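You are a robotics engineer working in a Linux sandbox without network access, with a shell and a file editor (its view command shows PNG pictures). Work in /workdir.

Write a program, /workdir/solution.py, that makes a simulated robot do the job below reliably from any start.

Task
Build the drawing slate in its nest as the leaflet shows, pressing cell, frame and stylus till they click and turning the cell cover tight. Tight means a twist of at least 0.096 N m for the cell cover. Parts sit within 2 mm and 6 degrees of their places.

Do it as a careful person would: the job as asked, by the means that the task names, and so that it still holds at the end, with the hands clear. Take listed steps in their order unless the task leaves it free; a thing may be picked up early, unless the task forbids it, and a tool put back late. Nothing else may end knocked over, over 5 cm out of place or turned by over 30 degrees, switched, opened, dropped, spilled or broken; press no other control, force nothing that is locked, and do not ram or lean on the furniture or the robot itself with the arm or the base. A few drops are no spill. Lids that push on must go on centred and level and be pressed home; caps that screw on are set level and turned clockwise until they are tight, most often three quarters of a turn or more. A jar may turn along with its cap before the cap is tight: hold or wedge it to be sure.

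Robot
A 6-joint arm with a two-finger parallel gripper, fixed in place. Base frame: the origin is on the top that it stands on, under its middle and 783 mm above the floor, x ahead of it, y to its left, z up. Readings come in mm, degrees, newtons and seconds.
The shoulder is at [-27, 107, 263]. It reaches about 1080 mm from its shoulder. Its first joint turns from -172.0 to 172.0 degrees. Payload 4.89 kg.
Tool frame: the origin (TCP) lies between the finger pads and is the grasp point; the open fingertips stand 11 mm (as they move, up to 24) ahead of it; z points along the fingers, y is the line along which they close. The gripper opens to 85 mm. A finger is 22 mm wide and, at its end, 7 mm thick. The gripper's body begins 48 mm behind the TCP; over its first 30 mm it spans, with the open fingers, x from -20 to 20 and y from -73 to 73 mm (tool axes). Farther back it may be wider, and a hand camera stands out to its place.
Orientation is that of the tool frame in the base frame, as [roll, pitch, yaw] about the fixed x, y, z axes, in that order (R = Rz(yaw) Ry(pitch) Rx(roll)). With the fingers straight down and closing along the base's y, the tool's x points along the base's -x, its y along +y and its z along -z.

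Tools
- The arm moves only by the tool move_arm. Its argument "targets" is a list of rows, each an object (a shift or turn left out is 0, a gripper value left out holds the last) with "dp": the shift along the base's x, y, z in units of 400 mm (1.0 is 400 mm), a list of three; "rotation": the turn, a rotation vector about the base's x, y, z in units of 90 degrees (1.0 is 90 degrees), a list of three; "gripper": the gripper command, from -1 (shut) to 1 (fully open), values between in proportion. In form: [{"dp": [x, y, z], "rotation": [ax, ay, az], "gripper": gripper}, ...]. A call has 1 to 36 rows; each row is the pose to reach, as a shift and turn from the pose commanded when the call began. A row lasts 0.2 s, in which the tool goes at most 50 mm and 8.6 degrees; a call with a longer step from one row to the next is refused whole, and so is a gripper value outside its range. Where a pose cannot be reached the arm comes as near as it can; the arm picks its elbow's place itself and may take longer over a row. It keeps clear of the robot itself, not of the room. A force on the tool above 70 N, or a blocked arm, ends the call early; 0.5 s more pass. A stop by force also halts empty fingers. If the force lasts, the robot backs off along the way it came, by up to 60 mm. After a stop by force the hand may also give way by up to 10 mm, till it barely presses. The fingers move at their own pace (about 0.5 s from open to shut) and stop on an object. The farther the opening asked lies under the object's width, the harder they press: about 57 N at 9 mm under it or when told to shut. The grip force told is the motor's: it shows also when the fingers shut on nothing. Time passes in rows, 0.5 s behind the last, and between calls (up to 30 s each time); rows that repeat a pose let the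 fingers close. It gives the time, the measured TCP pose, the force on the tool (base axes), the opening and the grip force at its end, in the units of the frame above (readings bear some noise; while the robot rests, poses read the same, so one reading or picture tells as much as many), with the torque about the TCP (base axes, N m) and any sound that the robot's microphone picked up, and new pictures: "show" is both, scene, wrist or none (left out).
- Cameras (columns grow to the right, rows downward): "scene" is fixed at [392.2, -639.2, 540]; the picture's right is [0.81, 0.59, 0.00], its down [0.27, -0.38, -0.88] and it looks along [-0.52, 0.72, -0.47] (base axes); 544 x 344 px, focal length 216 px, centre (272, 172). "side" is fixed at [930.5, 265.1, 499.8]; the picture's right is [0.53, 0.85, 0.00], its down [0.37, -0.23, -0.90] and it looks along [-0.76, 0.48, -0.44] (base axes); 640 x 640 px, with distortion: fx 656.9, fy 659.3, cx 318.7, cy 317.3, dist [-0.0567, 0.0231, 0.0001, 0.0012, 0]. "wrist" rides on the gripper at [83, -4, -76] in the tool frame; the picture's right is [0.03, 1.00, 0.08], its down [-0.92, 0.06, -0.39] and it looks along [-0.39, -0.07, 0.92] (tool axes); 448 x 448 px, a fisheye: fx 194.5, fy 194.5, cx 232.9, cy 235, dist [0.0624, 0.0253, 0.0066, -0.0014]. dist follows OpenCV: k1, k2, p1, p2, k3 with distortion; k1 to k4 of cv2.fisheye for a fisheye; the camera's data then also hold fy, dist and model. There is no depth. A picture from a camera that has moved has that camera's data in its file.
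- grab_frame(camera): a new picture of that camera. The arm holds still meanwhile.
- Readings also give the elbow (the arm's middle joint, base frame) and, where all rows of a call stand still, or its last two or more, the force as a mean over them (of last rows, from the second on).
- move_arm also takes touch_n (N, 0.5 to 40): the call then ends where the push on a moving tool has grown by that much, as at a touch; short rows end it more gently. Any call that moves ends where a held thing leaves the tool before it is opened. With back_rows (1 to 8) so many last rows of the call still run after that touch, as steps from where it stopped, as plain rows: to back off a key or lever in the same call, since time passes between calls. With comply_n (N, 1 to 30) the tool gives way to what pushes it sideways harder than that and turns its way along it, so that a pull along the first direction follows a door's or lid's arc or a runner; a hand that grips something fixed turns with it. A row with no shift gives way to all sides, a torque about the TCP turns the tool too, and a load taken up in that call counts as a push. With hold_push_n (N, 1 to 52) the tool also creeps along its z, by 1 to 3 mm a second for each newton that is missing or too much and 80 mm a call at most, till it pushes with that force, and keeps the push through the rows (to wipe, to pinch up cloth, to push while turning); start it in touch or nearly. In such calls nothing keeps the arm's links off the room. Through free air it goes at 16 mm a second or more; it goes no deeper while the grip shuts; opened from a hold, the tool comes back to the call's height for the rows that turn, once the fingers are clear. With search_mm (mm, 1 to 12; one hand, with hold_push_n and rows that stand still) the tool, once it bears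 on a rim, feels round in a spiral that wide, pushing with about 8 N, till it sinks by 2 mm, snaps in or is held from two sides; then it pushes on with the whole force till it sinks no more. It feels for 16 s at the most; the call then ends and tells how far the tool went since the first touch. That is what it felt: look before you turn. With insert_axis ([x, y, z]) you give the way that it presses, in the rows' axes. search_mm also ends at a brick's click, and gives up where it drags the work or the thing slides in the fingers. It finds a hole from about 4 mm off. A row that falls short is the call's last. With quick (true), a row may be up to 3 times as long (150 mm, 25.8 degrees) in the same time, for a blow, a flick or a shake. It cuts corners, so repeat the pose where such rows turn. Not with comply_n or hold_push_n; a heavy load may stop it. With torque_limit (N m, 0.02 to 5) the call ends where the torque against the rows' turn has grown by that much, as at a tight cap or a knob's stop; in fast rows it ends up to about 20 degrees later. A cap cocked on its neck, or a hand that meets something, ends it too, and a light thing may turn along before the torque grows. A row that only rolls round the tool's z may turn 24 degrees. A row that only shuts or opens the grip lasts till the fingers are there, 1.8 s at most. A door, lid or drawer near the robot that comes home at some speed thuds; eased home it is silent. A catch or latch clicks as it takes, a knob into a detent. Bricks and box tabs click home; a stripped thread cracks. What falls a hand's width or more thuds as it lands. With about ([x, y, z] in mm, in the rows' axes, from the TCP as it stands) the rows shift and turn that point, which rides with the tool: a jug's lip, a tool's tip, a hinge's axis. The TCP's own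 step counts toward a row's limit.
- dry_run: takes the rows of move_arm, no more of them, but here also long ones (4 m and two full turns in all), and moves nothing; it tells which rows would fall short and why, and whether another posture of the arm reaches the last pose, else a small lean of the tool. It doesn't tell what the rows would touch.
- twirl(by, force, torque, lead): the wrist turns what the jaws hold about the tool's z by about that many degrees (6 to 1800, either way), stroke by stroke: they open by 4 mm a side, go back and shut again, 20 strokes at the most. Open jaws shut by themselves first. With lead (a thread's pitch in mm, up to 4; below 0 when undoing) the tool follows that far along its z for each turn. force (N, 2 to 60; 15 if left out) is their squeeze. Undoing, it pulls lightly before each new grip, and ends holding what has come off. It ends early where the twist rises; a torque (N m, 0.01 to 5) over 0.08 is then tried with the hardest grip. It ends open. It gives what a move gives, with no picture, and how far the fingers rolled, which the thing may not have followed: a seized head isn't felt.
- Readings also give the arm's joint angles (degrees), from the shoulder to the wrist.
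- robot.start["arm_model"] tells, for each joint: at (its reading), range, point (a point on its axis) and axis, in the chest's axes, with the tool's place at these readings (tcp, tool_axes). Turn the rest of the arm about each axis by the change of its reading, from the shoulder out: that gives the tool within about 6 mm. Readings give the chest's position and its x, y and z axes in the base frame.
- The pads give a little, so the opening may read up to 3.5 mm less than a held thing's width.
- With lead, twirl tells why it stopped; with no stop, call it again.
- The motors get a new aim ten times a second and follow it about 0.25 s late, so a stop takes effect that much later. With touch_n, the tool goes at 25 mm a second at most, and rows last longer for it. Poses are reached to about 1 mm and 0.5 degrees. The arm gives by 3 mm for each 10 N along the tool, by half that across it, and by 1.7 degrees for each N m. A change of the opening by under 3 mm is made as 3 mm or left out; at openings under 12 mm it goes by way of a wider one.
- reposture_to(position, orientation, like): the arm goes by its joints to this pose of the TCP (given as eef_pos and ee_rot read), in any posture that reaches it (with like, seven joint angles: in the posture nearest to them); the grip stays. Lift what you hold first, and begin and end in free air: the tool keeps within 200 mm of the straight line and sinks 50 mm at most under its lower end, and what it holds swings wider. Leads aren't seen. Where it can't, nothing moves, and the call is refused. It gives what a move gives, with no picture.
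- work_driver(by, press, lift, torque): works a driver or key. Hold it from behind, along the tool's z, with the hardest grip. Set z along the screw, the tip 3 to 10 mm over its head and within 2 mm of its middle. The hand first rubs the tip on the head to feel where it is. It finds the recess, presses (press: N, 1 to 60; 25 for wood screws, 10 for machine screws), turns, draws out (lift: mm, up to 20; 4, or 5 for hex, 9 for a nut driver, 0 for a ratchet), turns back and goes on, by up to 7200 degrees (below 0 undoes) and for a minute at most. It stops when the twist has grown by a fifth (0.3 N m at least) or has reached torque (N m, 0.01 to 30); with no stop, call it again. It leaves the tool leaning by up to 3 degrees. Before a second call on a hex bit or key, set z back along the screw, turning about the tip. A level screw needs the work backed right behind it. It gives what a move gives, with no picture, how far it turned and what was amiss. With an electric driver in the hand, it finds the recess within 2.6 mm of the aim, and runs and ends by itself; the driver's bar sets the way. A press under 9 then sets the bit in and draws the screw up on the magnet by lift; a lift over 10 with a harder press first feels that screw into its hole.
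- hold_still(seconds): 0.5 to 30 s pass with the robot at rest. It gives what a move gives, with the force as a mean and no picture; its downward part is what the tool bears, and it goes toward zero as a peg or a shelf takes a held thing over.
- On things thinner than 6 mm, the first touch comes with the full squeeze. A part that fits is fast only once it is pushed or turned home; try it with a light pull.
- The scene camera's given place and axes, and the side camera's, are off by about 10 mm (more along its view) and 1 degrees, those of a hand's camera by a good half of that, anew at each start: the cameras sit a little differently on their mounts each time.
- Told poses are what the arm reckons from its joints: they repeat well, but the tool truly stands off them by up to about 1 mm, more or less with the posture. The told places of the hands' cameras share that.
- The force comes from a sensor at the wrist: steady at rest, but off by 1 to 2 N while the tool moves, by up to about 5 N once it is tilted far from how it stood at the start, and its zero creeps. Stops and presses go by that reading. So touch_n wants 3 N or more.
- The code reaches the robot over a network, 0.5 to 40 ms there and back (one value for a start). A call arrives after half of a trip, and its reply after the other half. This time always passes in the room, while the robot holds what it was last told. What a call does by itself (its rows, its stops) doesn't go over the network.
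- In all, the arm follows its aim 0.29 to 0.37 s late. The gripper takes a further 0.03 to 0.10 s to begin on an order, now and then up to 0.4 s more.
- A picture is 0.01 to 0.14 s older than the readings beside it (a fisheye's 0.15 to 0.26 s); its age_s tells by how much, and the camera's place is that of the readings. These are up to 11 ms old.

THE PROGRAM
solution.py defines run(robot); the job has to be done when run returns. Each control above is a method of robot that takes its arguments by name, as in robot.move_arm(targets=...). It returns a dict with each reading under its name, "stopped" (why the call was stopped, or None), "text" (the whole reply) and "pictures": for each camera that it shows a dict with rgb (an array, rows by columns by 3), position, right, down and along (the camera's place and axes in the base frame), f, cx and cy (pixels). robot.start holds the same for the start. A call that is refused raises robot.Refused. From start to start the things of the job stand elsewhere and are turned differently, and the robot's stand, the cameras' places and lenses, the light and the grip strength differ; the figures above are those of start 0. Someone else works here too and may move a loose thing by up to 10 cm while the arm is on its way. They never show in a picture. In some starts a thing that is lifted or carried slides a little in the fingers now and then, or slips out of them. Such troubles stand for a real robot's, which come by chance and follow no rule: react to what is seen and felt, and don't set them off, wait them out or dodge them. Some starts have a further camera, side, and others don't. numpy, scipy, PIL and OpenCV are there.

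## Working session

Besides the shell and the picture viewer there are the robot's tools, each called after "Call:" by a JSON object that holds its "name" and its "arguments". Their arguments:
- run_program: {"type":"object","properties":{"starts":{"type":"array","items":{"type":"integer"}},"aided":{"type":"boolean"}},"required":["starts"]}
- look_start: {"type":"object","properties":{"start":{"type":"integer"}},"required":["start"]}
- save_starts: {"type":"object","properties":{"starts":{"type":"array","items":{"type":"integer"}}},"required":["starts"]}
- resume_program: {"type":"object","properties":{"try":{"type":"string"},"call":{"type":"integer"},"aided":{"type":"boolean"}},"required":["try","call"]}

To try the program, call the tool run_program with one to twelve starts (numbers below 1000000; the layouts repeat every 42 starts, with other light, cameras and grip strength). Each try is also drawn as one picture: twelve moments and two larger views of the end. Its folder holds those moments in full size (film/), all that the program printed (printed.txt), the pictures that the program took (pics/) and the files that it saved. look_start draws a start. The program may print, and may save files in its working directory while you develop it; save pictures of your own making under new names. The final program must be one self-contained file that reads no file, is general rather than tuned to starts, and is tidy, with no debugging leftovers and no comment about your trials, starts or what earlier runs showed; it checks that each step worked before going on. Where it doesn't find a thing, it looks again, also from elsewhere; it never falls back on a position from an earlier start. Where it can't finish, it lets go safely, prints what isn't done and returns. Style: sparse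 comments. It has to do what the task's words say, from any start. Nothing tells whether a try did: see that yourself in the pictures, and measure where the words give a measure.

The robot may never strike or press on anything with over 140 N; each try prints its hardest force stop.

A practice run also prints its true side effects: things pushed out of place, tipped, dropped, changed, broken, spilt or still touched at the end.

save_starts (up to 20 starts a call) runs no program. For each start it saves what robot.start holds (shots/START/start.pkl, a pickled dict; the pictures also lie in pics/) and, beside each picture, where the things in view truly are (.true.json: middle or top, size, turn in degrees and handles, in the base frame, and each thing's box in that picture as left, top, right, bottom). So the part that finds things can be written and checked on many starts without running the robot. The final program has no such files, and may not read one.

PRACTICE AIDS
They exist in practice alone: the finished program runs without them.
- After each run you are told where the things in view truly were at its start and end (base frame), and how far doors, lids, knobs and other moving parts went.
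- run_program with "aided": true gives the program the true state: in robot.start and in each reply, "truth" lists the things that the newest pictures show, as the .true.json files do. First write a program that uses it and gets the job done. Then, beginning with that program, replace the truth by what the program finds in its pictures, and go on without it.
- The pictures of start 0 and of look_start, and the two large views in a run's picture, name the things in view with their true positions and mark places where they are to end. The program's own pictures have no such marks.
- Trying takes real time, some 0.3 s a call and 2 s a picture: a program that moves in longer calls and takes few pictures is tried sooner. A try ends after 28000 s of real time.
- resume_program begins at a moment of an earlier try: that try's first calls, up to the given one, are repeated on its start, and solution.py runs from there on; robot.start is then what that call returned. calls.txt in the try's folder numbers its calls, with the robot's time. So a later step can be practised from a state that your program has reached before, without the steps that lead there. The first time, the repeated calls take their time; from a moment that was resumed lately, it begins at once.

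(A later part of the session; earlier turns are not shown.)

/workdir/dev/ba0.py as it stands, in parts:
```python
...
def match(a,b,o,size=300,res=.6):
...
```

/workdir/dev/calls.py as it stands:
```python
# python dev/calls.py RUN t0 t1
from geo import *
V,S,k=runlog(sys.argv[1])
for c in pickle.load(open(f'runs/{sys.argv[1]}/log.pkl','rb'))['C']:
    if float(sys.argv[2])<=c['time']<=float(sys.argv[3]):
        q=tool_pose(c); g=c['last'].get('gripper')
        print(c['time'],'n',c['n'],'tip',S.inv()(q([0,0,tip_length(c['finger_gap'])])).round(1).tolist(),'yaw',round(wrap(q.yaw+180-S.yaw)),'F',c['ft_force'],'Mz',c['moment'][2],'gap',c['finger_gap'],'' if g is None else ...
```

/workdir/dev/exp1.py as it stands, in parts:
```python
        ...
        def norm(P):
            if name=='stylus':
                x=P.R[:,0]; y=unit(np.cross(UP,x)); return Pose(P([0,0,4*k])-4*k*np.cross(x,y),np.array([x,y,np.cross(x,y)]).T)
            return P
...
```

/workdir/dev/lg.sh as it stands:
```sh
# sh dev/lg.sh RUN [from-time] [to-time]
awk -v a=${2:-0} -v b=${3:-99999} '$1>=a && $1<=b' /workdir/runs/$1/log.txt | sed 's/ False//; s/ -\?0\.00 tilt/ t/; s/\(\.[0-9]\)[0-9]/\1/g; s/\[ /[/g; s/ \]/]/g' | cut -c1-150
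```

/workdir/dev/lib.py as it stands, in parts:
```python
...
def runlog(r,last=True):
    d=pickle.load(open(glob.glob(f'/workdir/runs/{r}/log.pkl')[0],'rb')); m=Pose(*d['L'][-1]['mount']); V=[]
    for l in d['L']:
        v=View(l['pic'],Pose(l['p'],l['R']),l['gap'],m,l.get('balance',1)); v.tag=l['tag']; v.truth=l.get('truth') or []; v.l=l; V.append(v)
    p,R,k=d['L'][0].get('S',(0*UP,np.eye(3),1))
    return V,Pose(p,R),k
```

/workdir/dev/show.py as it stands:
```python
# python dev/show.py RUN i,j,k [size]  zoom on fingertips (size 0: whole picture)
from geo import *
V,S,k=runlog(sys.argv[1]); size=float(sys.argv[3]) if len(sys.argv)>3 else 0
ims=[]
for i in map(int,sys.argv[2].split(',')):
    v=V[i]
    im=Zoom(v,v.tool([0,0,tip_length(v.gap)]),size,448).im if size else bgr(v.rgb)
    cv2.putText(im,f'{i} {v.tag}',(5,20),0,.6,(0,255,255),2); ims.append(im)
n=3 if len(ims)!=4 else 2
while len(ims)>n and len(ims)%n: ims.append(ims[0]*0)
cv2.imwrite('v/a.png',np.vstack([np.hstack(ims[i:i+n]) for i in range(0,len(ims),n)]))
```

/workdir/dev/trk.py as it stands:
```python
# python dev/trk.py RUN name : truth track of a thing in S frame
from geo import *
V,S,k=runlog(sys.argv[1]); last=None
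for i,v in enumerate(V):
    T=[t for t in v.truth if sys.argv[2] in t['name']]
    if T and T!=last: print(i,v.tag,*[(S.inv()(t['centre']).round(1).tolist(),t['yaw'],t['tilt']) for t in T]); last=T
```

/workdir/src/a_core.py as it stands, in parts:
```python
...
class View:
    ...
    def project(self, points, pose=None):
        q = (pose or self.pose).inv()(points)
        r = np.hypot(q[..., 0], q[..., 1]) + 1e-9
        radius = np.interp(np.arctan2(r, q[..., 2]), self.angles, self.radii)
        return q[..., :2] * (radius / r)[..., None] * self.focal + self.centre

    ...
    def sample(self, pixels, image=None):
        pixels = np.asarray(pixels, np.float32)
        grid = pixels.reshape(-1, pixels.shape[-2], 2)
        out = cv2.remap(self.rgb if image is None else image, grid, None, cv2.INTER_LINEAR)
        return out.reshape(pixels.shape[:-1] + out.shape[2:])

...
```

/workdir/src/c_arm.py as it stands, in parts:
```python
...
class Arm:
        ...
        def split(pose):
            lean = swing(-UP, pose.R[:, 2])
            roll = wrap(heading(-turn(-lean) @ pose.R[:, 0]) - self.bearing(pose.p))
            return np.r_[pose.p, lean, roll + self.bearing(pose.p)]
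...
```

View /workdir/v/a.png

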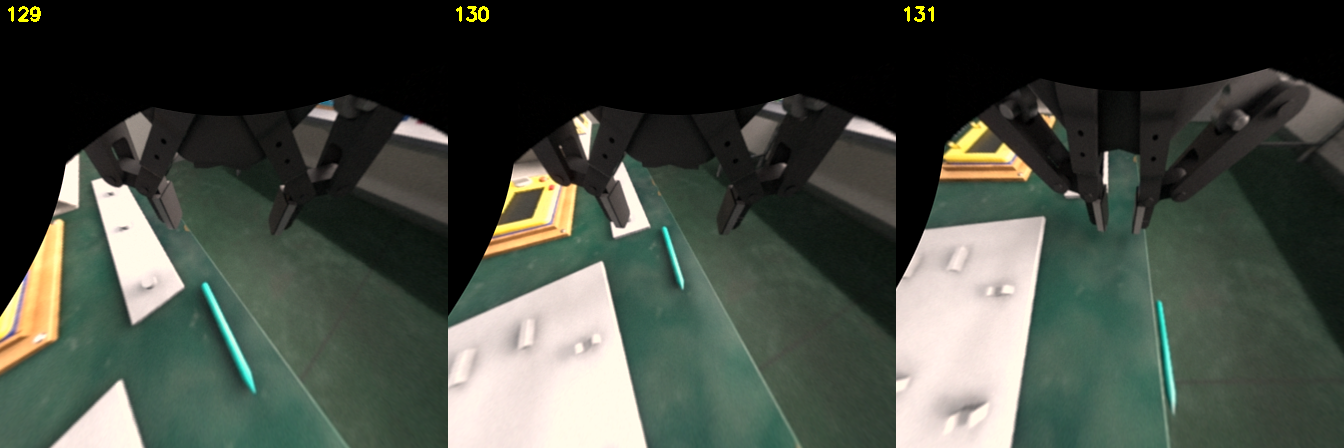

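```bash
cd /workdir; python dev/calls.py 048_start61 255 268 | cut -c1-150; echo; python dev/calls.py 048_start61 386 415 | cut -c1-150; python dev/show.py 048_start61 37,39,53,55 420
```

```text
256.0 n 5 tip [48.9, 6.0, 19.9] yaw 90 F [0.4, -0.3, 0.5] Mz 0.01 gap 28.2  28.5   
257.6 n 5 tip [49.1, 6.0, 20.0] yaw 90 F [0.8, -0.3, 0.6] Mz 0.0 gap 28.2  28.4   
261.0 n 15 tip [49.3, 6.0, 9.2] yaw 90 F [0.9, -0.8, 0.8] Mz 0.11 gap 28.2  28.3 {'touch_n': 3.5} stopped in row 14: the force on the tool changed by 
263.2 n 3 tip [47.8, 6.2, 10.0] yaw 90 F [1.0, -3.0, 0.1] Mz 0.02 gap 33.9 33.0 0.1   
265.1 n 6 tip [48.9, 6.2, 25.5] yaw 90 F [0.4, -0.6, 0.1] Mz 0.01 gap 33.6  0.0   
266.4 n 3 tip [48.5, 6.4, 37.0] yaw 90 F [0.5, -0.2, 0.1] Mz -0.01 gap 33.6  0.0   

386.9 n 5 tip [44.5, -0.5, 14.4] yaw 0 F [0.2, 0.0, 0.3] Mz -0.01 gap 57.9  28.6   
388.5 n 5 tip [44.5, -0.5, 14.3] yaw 0 F [0.5, 0.0, 0.7] Mz -0.01 gap 57.9  28.3   
390.1 n 5 tip [44.5, -0.5, 14.2] yaw 0 F [-0.1, 0.0, 0.5] Mz -0.01 gap 57.9  28.8   
391.8 n 5 tip [44.4, -0.5, 14.2] yaw 0 F [-0.6, -0.2, 0.8] Mz -0.02 gap 57.9  27.7   
393.1 n 15 tip [44.3, -0.6, 14.2] yaw 0 F [-0.2, -0.6, 1.1] Mz -0.01 gap 57.9  28.3 {'touch_n': 3.5} stopped in row 4: the force on the tool changed b
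394.4 n 15 tip [44.3, -0.5, 14.2] yaw 0 F [0.0, -0.5, 0.8] Mz -0.01 gap 57.9  28.6 {'touch_n': 3.5} stopped in row 4: the force on the tool changed by
396.0 n 5 tip [44.5, -0.2, 15.2] yaw 0 F [0.0, 0.1, 0.6] Mz -0.01 gap 57.9  28.5   
397.6 n 5 tip [44.4, -0.1, 15.0] yaw 0 F [0.1, 0.0, 0.7] Mz -0.01 gap 57.9  28.7   
399.2 n 5 tip [44.3, -0.1, 15.0] yaw 0 F [0.0, 0.0, 0.6] Mz 0.01 gap 57.9  28.3   
400.4 n 15 tip [44.4, -0.4, 14.2] yaw 0 F [0.1, -0.2, 1.0] Mz -0.01 gap 57.9  28.4 {'touch_n': 3.5} stopped in row 3: the force on the tool changed by
401.6 n 15 tip [44.4, -0.4, 14.2] yaw 0 F [0.1, -0.2, 1.3] Mz 0.0 gap 57.9  28.3 {'touch_n': 3.5} stopped in row 4: the force on the tool changed by a
403.2 n 5 tip [46.3, 0.5, 14.6] yaw 0 F [-0.1, -0.3, 0.8] Mz -0.02 gap 57.9  28.2   
404.9 n 5 tip [46.4, 0.5, 14.4] yaw 0 F [0.3, -0.2, 0.5] Mz -0.01 gap 57.9  28.5   
406.5 n 5 tip [46.5, 0.6, 14.7] yaw 0 F [0.3, -0.1, 0.4] Mz 0.01 gap 57.9  28.4   
408.1 n 5 tip [46.4, 0.6, 14.6] yaw 0 F [0.1, -0.4, 0.2] Mz 0.01 gap 57.9  28.5   
409.7 n 5 tip [46.5, 0.5, 14.5] yaw 0 F [-0.1, 0.1, 0.9] Mz -0.01 gap 57.9  28.7   
412.0 n 15 tip [46.2, 0.9, 9.2] yaw 0 F [-0.2, -0.1, 1.6] Mz 0.01 gap 57.9  28.7 {'touch_n': 3.5} stopped in row 9: the force on the tool changed by a
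413.3 n 10 tip [46.2, 0.9, 9.2] yaw 0 F [-0.2, -0.2, 1.4] Mz 0.0 gap 57.9  28.8 {'touch_n': 3.5} stopped in row 4: the force on the tool changed by as
414.7 n 3 tip [46.1, 0.9, 10.6] yaw 0 F [0.1, -0.1, 0.7] Mz 0.0 gap 63.4 62.9 0.0   
```

View /workdir/v/a.png

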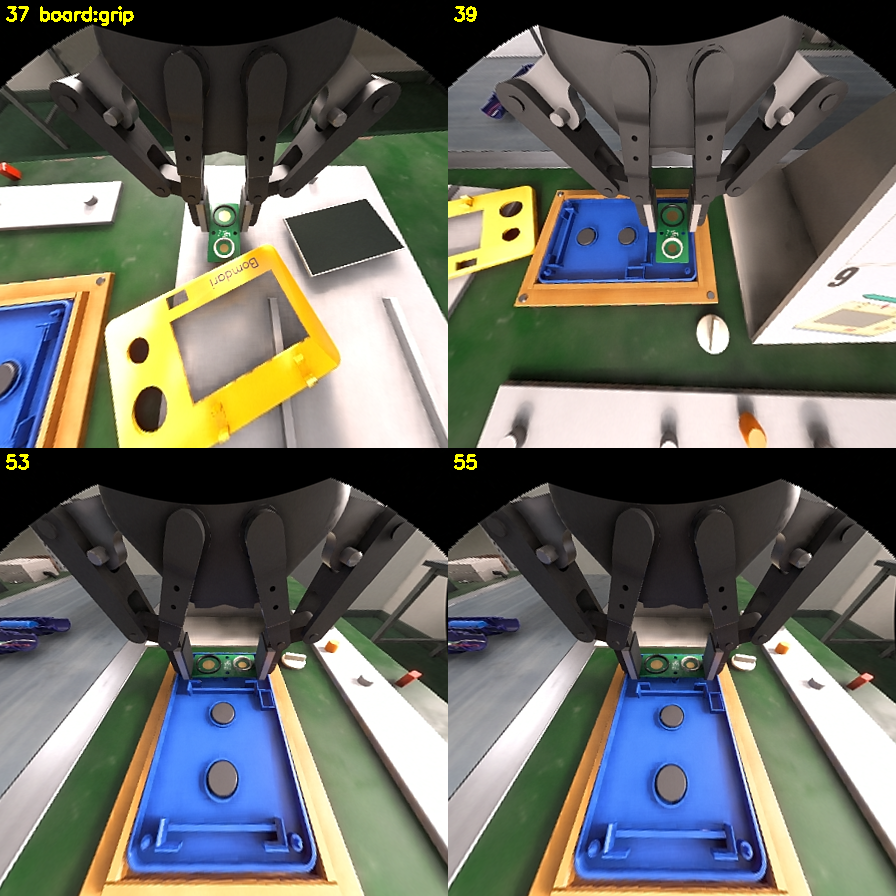

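```bash
cd /workdir && grep -A12 'inspect board' runs/034_start19/log.txt | head -14 | cut -c1-130; echo ----; sh dev/lg.sh 048_start61 735 1190 | grep -v ' push \| pre ' | cut -c1-140; python dev/trk.py 048_start61 key
```

```text
  193 #32 inspect board [-190.01 -87.37 5.1 ] 174.15 0.00 [0.7 0.66] False | err [ 0.64 0.2 -0.94] 0.32 tilt 0
  197 #34 inspect frame [-174.79 -6.45 3.62] 19.06 5.24 [0.7 0.7] False | err [ 0.37 0.84 -0.36] 0.22 tilt 5
  197 #34 choose 8.93 19.49 [-5.6 33.02 25.88] lean 0.00 yaw -0.94
  201 #35 pre [0.03 0.01 0.13] [0.71 0.69 0.55] | err [ 0.41 0.86 -0.22] 0.23 tilt 5
  209 #36 grip [-0.25 0. -0.35] -0.29 21.60 | hand [ -5.6 -32.76 -4.51] 180 tilt 5
  217 #37 shelved [ 0.05 0.29 -7.05] | hand [ -4.49 -32.91 -7.22] 180 tilt 3
  228 #39 inspect board [-189.55 -87.46 4.95] 173.66 0.00 [0.72 0.73] False | err [ 0.8 0.64 -1.1 ] -0.18 tilt 0
  228 #39 choose 33.82 57.83 [-3.73 0. 16.36] lean 0.00 yaw -31.34
  235 #40 pre [-0.04 0.06 0.09] [0.72 0.73 0.72] | err [ 0.76 0.7 -1.01] -0.36 tilt 0
  246 #41 grip [ 0.61 -0. 0.6 ] 0.27 27.10 | hand [ 3.78 0.04 -6.79] 0 tilt 0
  252 #42 shelved [0.03 0.04 0.09] | hand [ 4.17 0.2 -6.77] 0 tilt 0
  263 #44 inspect board [-189.96 -87.08 4.48] 148.76 0.00 [0.77 0.7 ] False | err [ 0.36 0.29 -1.56] -0.08 tilt 0
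  263 #44 choose 11.70 57.83 [-3.73 0. 16.36] lean 0.00 yaw 0.00
  271 #45 pre [-0.03 -0.16 0.21] [0.73 0.7 0.67] | err [ 0.33 0.13 -1.35] 0.05 tilt 0
----
  743 #92 inspect board [50.6 0.2 6.1] 0.1 0.0 [0.6 0.3 0.6] | err [0.4 1.0 -0.7] 0.2 tilt 0
  743 #92 CHECK board [1.1 0.2 -0.4] 0.1 0.1
  760 #94 inspect cell [144.0 -148.4 6.7] -81.6 0.0 [0.9 0.7] | err [0.5 0.2 0.2] t 0
  760 #94 choose 105.5 18.6 [0. 2.1 24.2] lean 12.0 yaw -60.0
  775 #96 grip [0.0 -0. 0.1] -0.4 22.0 | hand [6.9 0.5 -2.4] 180 tilt 0
  784 #97 shelved [-0.1 0.4 2.2] | hand [7.0 -0.6 -2.9] -180 tilt 1
  794 #99 inspect cell [-16.8 22.7 3.1] -60.5 0.0 [0.9 0.8] | err [0.0 0.1 0.5] t 0
  794 #99 choose 15.8 18.6 [-0.9 0.5 23.5] lean 6.0 yaw -44.8
  805 #100 touched 0.7
  809 #101 grip [-0.2 0. -1.1] -0.4 25.5 | hand [3.5 -0.2 -1.0] 29 tilt 0
  816 #102 carried -0.4 | hand [4.3 -0.4 -1.5] 30 tilt 0
  824 #103 poke 0 0 [-0.5 0.0 -2.5] slid 0.5
  847 #106 inspect cell [50.7 14.8 10.1] -16.4 0.0 [0.9 0.3 0.5] | err [0.0 0.0 0.6] t 0
  847 #106 CHECK cell [0.0 0.0 2.0] -16.5 0.0
  855 #106 press cell 0.8
  860 #106 HEIGHT cell -0.2 snap
  872 #108 inspect slider [48.7 -188.8 -7.0] -65.3 0.0 [0.8 0.8] | err [0.5 0.3 -0.4] -0.1 tilt 0
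  872 #108 choose 1.1 6.5 [0. 0. 32.8] lean 0.0 yaw 0.0
  891 #110 grip [0.6 -0. 0.1] 0.1 58.0 | hand [-0.1 -0.0 -0.0] -180 tilt 2
  896 #111 carried -0.1 | hand [-0.3 0.6 -0.5] -180 tilt 1
  908 #112 poke 0 0 [0.0 0.3 -1.5] slid 1.5
  919 #114 inspect slider [14.8 -35.4 3.9] 179.7 1.6 [0.9 0.7] | err [0.8 -0.1 0.7] -0.0 tilt 0
  919 #114 CHECK slider [-0.1 -0.1 1.6] 179.7 1.7
  928 #114 press slider -0.1
  930 #114 HEIGHT slider -0.1 
  940 #116 inspect key [98.8 -134.4 -0.2] 7.2 0.0 [0.7 0.6] | err [0.5 0.3 0.5] t 0
  940 #116 choose 6.3 13.0 [0. 0. 26.7] lean 0.0 yaw -44.8
  961 #118 grip [-0.0 -0. -0.0] 0.0 22.9 | hand [-0.6 0.6 -3.4] 16 tilt 0
  967 #119 carried 0.0 | hand [0.4 -0.5 -3.1] 16 tilt 0
  972 #120 poke 0 0 [0.1 -0.1 -0.2] slid 2.0
  982 #121 TROUBLE key the key is off its seat
 1000 #126 inspect key [-113.9 2.5 -2.2] -86.8 34.9 [0.4 0.4 0.8] | err [-43.5 -162.1 -11.8] t 0
 1009 #129 inspect frame [-168.7 2.2 1.7] 21.0 5.4 [0.5 0.3 0.6] | err [0.7 1.5 0.3] 0.2 tilt 6
 1009 #129 choose 8.4 19.5 [-5.6 33.0 25.8] lean 0.0 yaw 41.0
 1017 #131 grip [-0.2 0. 0.3] -0.3 27.8 | hand [-5.5 -32.8 -4.4] -180 tilt 6
 1025 #132 shelved [0.0 0.0 -2.8] | hand [-4.9 -33.1 -5.1] -180 tilt 1
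 1042 #136 inspect key [-155.2 60.9 -2.3] -4.5 0.0 [0.3 0.2 0.4] True | err [-104.7 -192.6 -10.2] -157.4 tilt 0
 1067 #146 inspect key [-157.0 61.9 20.1] -55.6 0.0 [0.6 0.0 0.1] | err [-105.9 -194.3 11.5] t 0
 1105 #157 inspect key [-155.3 59.0 -1.7] -82.1 18.6 [0.4 0.4 0.2] | err [-104.7 -193.4 -10.6] t 0
 1105 #157 choose 8.3 13.0 [0. 0. 26.7] lean 0.0 yaw -44.8
 1116 #158 touched 9.7
 1116 #158 TROUBLE key something is in the way beside the key
 1130 #161 inspect key [-155.4 61.7 -3.8] 19.4 0.0 [0.2 0.2 0.2] True | err [-105.5 -192.7 -11.8] -133.4 tilt 0
 1144 #166 inspect key [-156.0 61.8 -1.7] 69.3 0.0 [0.2 0.0 0.4] True | err [-105.6 -193.3 -9.6] -83.4 tilt 0
 1153 #169 inspect key [-260.6 37.4 4.6] -30.7 0.0 [0.2 0.2] True | err [-95.7 -300.3 -3.5] 176.4 tilt 0
 1172 #174 inspect key [50.7 -15.2 8.6] -167.7 0.0 [0.6 0.3 0.3] | err [-1.1 1.0 0.4] t 0
 1172 #174 CHECK key [0.0 1.4 0.5] -167.8 0.0
 1185 #176 inspect key [50.4 -17.0 7.0] 8.0 0.0 [0.7 0.5] | err [0.6 0.4 -1.1] t 0
 1185 #176 CHECK key [-0.2 -0.3 -1.1] 7.8 0.0
0  ([98.4, -134.0, 5.1], 1.0, 0)
119 key:carried ([50.0, -16.5, 28.1], -126.0, 0)
120  ([50.0, -16.5, 23.1], -126.0, 0)
121  ([49.9, -16.5, 14.1], -125.0, 0)
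193  ([49.9, -16.5, 14.1], -126.0, 0)
212  ([49.9, -16.5, 14.1], -125.0, 0)
```

```bash
cd /workdir && sh dev/lg.sh 048_start54 540 745 | cut -c1-140; python dev/show.py 048_start57 143 600
```

```text
  540 #73 TROUBLE screen it slipped out of the fingers
  553 #77 inspect screen [-237.8 -66.7 5.9] -15.8 8.1 [0.9 0.8] | err [-0.4 0.3 -1.2] 0.0 tilt 9
  553 #77 choose 3.0 61.5 [0. 0. 16.4] lean 0.0 yaw 0.0
  556 #78 pre [-0.0 0.0 0.2] [0.9 0.8 0.8] | err [-0.4 0.3 -0.9] 0.0 tilt 9
  564 #78 touched -2.1
  568 #79 grip [-0.0 -0. 0.5] 0.9 19.6 | hand [-0.7 -0.0 -5.4] -178 tilt 9
  572 #80 carried 0.9 | hand [-0.4 -0.4 -5.4] -178 tilt 1
  577 #81 poke 0 0 [0.3 -0.0 -4.1] slid 0.0
  590 #82 poke 1.2 0 [0.4 0.4 -2.9] slid 0.0
  606 #83 poke -1.2 0 [-0.8 -0.6 -4.4] slid 0.0
  623 #84 poke 1.2 0 [1.2 0.5 -1.9] slid 0.0
  634 #86 inspect screen [-19.6 1. 11.0] 1.1 2.5 [0.9 0.8] | err [0.2 -0.1 -0.6] 0.0 tilt 2
  634 #86 CHECK screen [-0.5 1. 1.5] 1.1 2.3
  642 #86 press screen 2.1
  644 #86 HEIGHT screen 2.1 
  645 #86 TROUBLE screen the screen is not down on its seat
  654 #88 inspect screen [-19.5 0.9 11.1] 1.2 3.9 [0.9 0.8] | err [0.3 -0.0 -0.5] 0.1 tilt 4
  654 #88 CHECK screen [-0.4 0.9 1.7] 1.2 3.8
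  660 #90 inspect screen [-19.4 0.6 10.3] 1.2 4.4 [0.9 0.8] | err [0.5 0.1 -1.3] 0.1 tilt 4
  660 #90 CHECK screen [-0.3 0.6 0.8] 1.2 4.2
  668 #90 press screen 1.9
  670 #90 HEIGHT screen 1.9 
  670 #90 TROUBLE screen the screen is not down on its seat
  680 #92 inspect screen [-19.3 0.7 10.6] 1.2 4.3 [0.9 0.8] | err [-0.5 0.2 -1.0] 0.1 tilt 4
  680 #92 CHECK screen [-0.2 0.7 1.1] 1.2 4.1
  680 #92 choose 3.9 61.5 [0. 0. 16.4] lean 0.0 yaw 0.0
  682 #93 pre [0.1 0.0 -0.1] [0.9 0.8 0.8] | err [-0.4 0.2 -1.1] 0.0 tilt 4
  688 #94 grip [-0.2 -0. 2.4] 0.0 18.1 | hand [0.6 -0.2 -7.8] -180 tilt 3
  692 #95 carried 0.0 | hand [0.3 0.4 -8.0] -180 tilt 1
  705 #96 poke 0 0 [-0.3 0.4 -0.0] slid 0.0
  716 #98 inspect screen [-18.7 0.6 9.2] 0.0 0.7 [0.9 0.7] | err [-0.6 -0.2 -0.4] -0.0 tilt 0
  716 #98 CHECK screen [0.3 0.6 -0.1] 0.0 0.6
  723 #98 press screen -0.0
  725 #98 HEIGHT screen -0.0 
  735 #101 inspect frame [-299.6 81.0 3.2] 47.4 7.9 [0.7 0.7] | err [-0.5 0.2 0.2] 0.3 tilt 8
  735 #101 choose 4.7 22.1 [-6.3 -37.5 25.9] lean 0.0 yaw 0.0
  740 #102 pre [0.1 0.0 0.0] [0.7 0.7 0.6] | err [-0.3 0.3 0.3] 0.4 tilt 8
```

```bash
cd /workdir && cat dev/at.py dev/stray.py; sed -n 1,200p dev/geo.py | grep -n 'def ' ; python dev/show.py 048_start61 121,122,124,126,155,175 400
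```

```text
# python dev/at.py RUN i,j,k x,y,z size : zoom on an S-frame point
from geo import *
V,S,k=runlog(sys.argv[1]); ims=[]
for i in map(int,sys.argv[2].split(',')):
    im=Zoom(V[i],S(eval(sys.argv[3])),float(sys.argv[4]),330).im; cv2.putText(im,f'{i}',(5,20),0,.6,(255,0,0),2); ims.append(im)
while len(ims)>4 and len(ims)%4: ims.append(ims[0]*0)
cv2.imwrite('v/a.png',np.vstack([np.hstack(ims[i:i+4]) for i in range(0,len(ims),4)]))
# python dev/stray.py RUN:name:first ... : how the spotters do on a strayed part in the nearest logged views
from geo import *
NAMES=dict(magnet='round magnet',cell='coin cell',cover='cell cover',key='erase key',slider='lock slider',stylus='stylus',board='slate circuit board',screen='screen panel',frame='slate frame')
for a in sys.argv[1:]:
    run,name,t0=a.split(':'); job,_,V=replay(run,1e9); b=job.bench; S=b.slate; b.strayed={name}; V=V[int(t0):]
    t=[t for v in V for t in v.truth if t['name']==NAMES[name]][-1]; c=np.array(t['centre']); print(a,S.inv()(c),t['tilt'])
    V=sorted([v for v in V if v.sees(v.project([c,c]))[0]],key=lambda v:np.linalg.norm(v.pose.p-c))[:4]
    for g in b.looks(name):
        row=[]; best=None
        for v in V:
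            H=spot(v,g,S.p[2],b.free); ok=[h for h in H if np.linalg.norm((h[1].p-c)[:2])<15+g.size[0]/10]
            row.append('%d: %.2f/%.2f'%(np.linalg.norm(v.pose.p-c),ok[0][0] if ok else 0,max([h[0] for h in H if not any(h is o for o in ok)],default=0)))
            if ok and not best:
                w=[u for u in V if np.linalg.norm(u.pose.p-v.pose.p)>40][:1]; p,P,q=measure([v]+w,g,ok[0][1]); best=(P(UP*p.size[2]/2)-c,round(P.tilt),q,bool(p.body))
                if name in('cell','cover'): best+=(np.array([unevenness(u,P)*100 for u in V]),)
        print('  ',' '.join(row),best)
6:def rect(l,w,l0,w0,r=0): return _ob(l0,w0,r)*[l/l0,w/w0]
7:def circ(d,d0): return circle(d0)*d/d0
8:def prism(o,z0,z1,full=False,**k):
12:def pfit(views,model,P,reaches=(4,3,2,1.5),inside=None):
18:def over(v,shape,P,size,n=500,up=None,r=.8):
21:def backmodel(p):
36:def fake(s):
41:def replay(run,t):
47:    def un(x):
```

View /workdir/v/a.png

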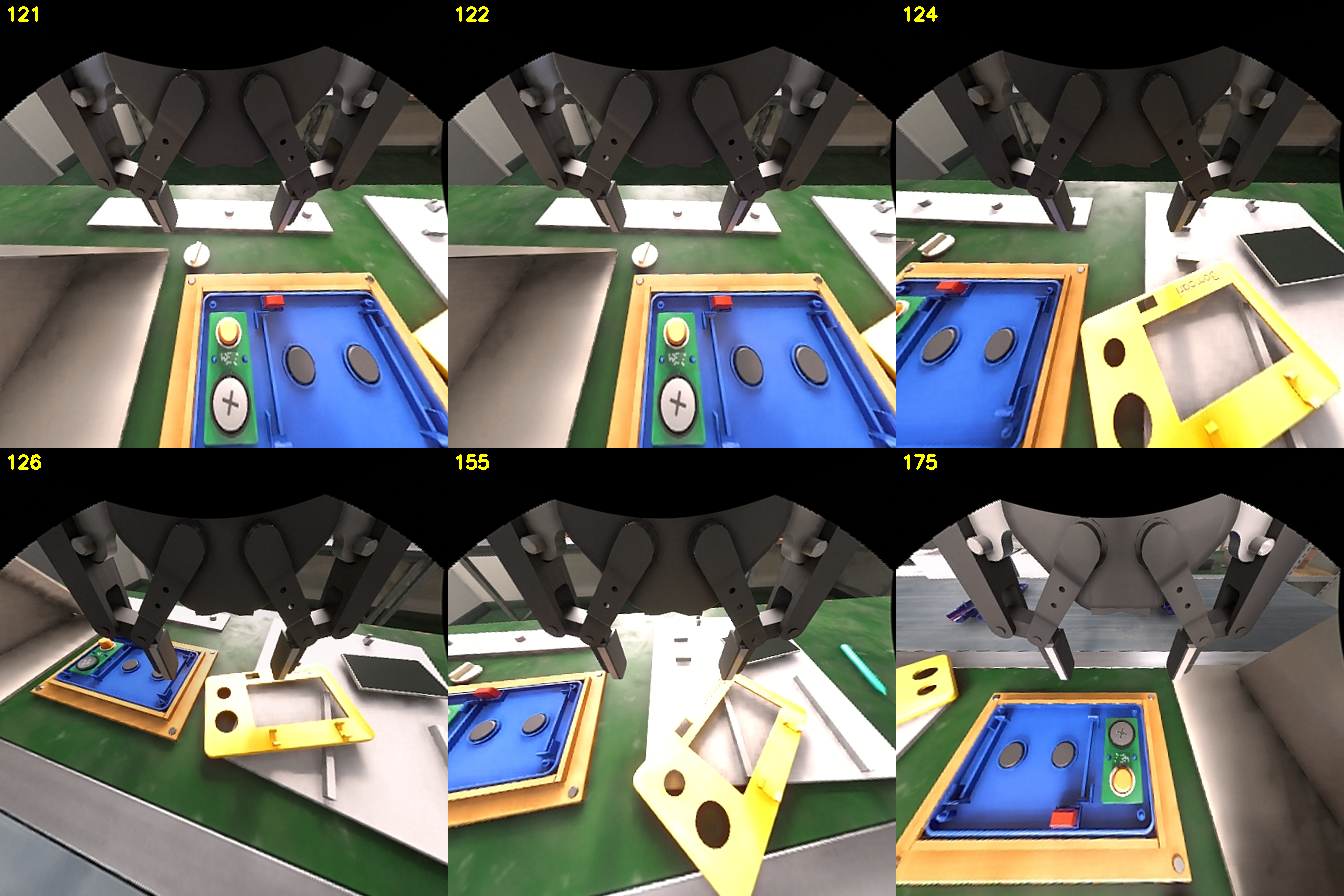

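```bash
cd /workdir && cat > dev/t.py <<'E'
from geo import *
import re,collections
V,S,k=runlog('048_start61')
for i in (121,175,176,115):
    v=V[i]; c=[t['centre'] for t in v.truth if t['name']=='erase key'][0]
    p=v.sample(v.project(np.array(c)+[[0,0,5.9],[3,0,5.9],[-3,0,5.9]])); print(i,p.round().tolist(),cv2.cvtColor(p[None],cv2.COLOR_RGB2HSV)[0].round(2).tolist())
T=collections.defaultdict(list);F=collections.defaultdict(list)
for f in sorted(glob.glob('runs/0[34]*/log.txt')):
    if int(f[5:8])<33: continue
    for l in open(f):
        m=re.match(r'\s*(\d+) #\d+ inspect (\w+) \[.*?\] \S+ (\S+) \[(.*?)\] (\w+) \| err \[(.*?)\]',l)
        if m:
            q=np.sort(np.array(m[4].split(),float))[-2:]; e=np.linalg.norm(np.array(m[6].split(),float))
            (T if e<6 else F)[m[2]].append((round(float(q@[.35,.65]),2),f[5:-8].replace('_start','/')+':'+m[1]))
for n in T:
    print(n,len(T[n]),'true low',sorted(T[n])[:5]); print('   false high',len(F[n]),sorted(F[n])[::-1][:6])
E
python dev/t.py
```

```text
121 [[256.0, 259.0, 176.0], [256.0, 258.0, 174.0], [255.0, 257.0, 173.0]] [[62.52000045776367, 0.3199999928474426, 259.1000061035156], [61.81999969482422, 0.3199999928474426, 258.1400146484375], [61.41999816894531, 0.33000001311302185, 256.92999267578125]]
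175 [[256.0, 229.0, 121.0], [255.0, 232.0, 124.0], [255.0, 230.0, 119.0]] [[48.11000061035156, 0.5299999713897705, 255.58999633789062], [49.56999969482422, 0.5099999904632568, 254.97000122070312], [48.84000015258789, 0.5299999713897705, 254.8800048828125]]
176 [[256.0, 259.0, 167.0], [255.0, 258.0, 166.0], [256.0, 257.0, 164.0]] [[62.279998779296875, 0.36000001430511475, 259.1000061035156], [61.54999923706055, 0.36000001430511475, 257.7200012207031], [61.130001068115234, 0.36000001430511475, 257.3500061035156]]
115 [[255.0, 195.0, 71.0], [256.0, 190.0, 65.0], [255.0, 194.0, 69.0]] [[40.2599983215332, 0.7200000286102295, 255.2899932861328], [39.36000061035156, 0.75, 255.58999633789062], [40.43000030517578, 0.7300000190734863, 254.69000244140625]]
magnet 265 true low [(0.5, '035/30:130'), (0.54, '036/41:123'), (0.55, '047/59:229'), (0.58, '047/58:237'), (0.58, '047/62:123')]
   false high 7 [(0.41, '037/48:256'), (0.35, '037/48:329'), (0.34, '037/48:380'), (0.33, '037/48:323'), (0.32, '037/48:269'), (0.32, '037/48:187')]
board 238 true low [(0.42, '047/62:220'), (0.42, '047/62:263'), (0.47, '033/11:361'), (0.47, '048/53:364'), (0.47, '048/54:322')]
   false high 0 []
cell 160 true low [(0.6, '035/28:327'), (0.61, '040/50:596'), (0.67, '040/50:620'), (0.67, '047/59:325'), (0.68, '033/7:350')]
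   false high 4 [(0.33, '037/49:310'), (0.31, '039/44:369'), (0.31, '039/44:360'), (0.22, '040/49:576')]
slider 141 true low [(0.54, '048/57:1067'), (0.58, '035/29:438'), (0.63, '048/57:1080'), (0.67, '035/28:414'), (0.69, '033/10:408')]
   false high 4 [(0.69, '033/0:445'), (0.68, '033/0:433'), (0.66, '033/7:434'), (0.66, '033/7:421')]
key 129 true low [(0.52, '035/28:473'), (0.55, '036/28:498'), (0.56, '048/61:1172'), (0.63, '033/11:524'), (0.63, '047/66:544')]
   false high 45 [(0.71, '048/61:1000'), (0.45, '048/61:1105'), (0.44, '048/67:427'), (0.43, '048/61:1067'), (0.38, '048/61:1042'), (0.37, '048/61:1144')]
screen 124 true low [(0.81, '035/29:593'), (0.81, '040/46:928'), (0.83, '048/53:586'), (0.85, '048/71:588'), (0.86, '033/9:496')]
   false high 41 [(0.73, '040/43:1090'), (0.64, '040/43:1982'), (0.62, '040/46:884'), (0.62, '040/46:822'), (0.61, '040/43:1779'), (0.59, '040/43:2425')]
frame 220 true low [(0.43, '033/11:623'), (0.43, '033/11:630'), (0.43, '033/11:644'), (0.43, '033/11:658'), (0.44, '033/11:652')]
   false high 9 [(0.1, '037/49:725'), (0.1, '037/49:715'), (0.09, '037/49:775'), (0.09, '037/49:731'), (0.08, '037/49:766'), (0.08, '037/49:678')]
cover 126 true low [(0.52, '035/28:683'), (0.52, '035/28:760'), (0.54, '035/28:696'), (0.54, '035/28:816'), (0.54, '035/28:865')]
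   false high 77 [(0.7, '042/48:1130'), (0.69, '042/48:1593'), (0.69, '042/48:1310'), (0.69, '042/48:1172'), (0.68, '042/48:1796'), (0.68, '042/48:1624')]
stylus 112 true low [(0.59, '035/25:818'), (0.59, '035/27:765'), (0.69, '048/52:1041'), (0.7, '048/54:1075'), (0.73, '035/33:796')]
   false high 1 [(0.54, '048/72:906')]
```

```bash
cd /workdir && sh dev/lg.sh 048_start72 900 1010 | cut -c1-140; sh dev/lg.sh 048_start57 1050 1110 | cut -c1-140; python dev/at.py 048_start57 143,144,145 16,-37.8,18 40; cp v/a.png v/b.png; grep 'inspect stylus' runs/048_start72/log.txt | head -1 | cut -c1-12
```

```text
  906 #100 inspect stylus [-233.4 -181.5 -6.4] 164.3 3.2 [0.8 0. 0.] | err [-68.0 -50.8 -0.7] -17.3 tilt 15
  935 #109 inspect stylus [-162.2 -135.0 -7.0] -177.6 0.8 [0.8 0.8] | err [0.2 -0.3 -1.0] 0.6 tilt 15
  935 #109 choose 17.6 7.5 [-12.4 0. 25.6] lean 6.0 yaw 0.1
  942 #110 pre [-0.1 0.0 0.3] [0.8 0.8 0.6] | err [0.1 -0.3 -0.7] 0.6 tilt 15
  953 #111 grip [0.0 -0. -0.1] -0.3 17.7 | hand [-14.6 -0.0 -4.6] -180 tilt 16
  961 #112 carried -0.3 | hand [-14.8 -0.5 -4.1] 180 tilt 16
  970 #113 poke 0 0 [0.3 -0.2 -2.2] slid 0.0
  980 #115 inspect stylus [-15.7 34.4 15.7] -0.0 0.6 [0.9 0.7] | err [0.8 0.1 -0.5] 0.1 tilt 15
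  980 #115 CHECK stylus [0.6 0.0 -0.5] -0.2 0.6
  987 #115 press stylus -0.2
  989 #115 push 8 -0.5 
  991 #115 push 14 -0.7 snap
  995 #115 HEIGHT stylus -0.0 snap
 1053 #142 HEIGHT stylus -0.0 snap
 1057 #143 TROUBLE slider gone from its seat 0.1
 1067 #146 inspect slider [16.2 -37.8 1.9] 0.7 0.0 [0.7 0.1 0.2] | err [0.0 0.2 -0.1] 0.2 tilt 0
 1067 #146 CHECK slider [0.5 -0.6 -0.5] 0.7 0.1
 1080 #149 inspect slider [16. -37.9 3.6] -0.4 0.0 [0.7 0.3 0.2] | err [-0.0 -0.0 1.5] -0.9 tilt 0
 1080 #149 CHECK slider [0.2 -0.7 1.2] -0.4 0.1
 1090 #149 press slider 0.0
 1092 #149 HEIGHT slider 0.0 
  906 #100 i
```

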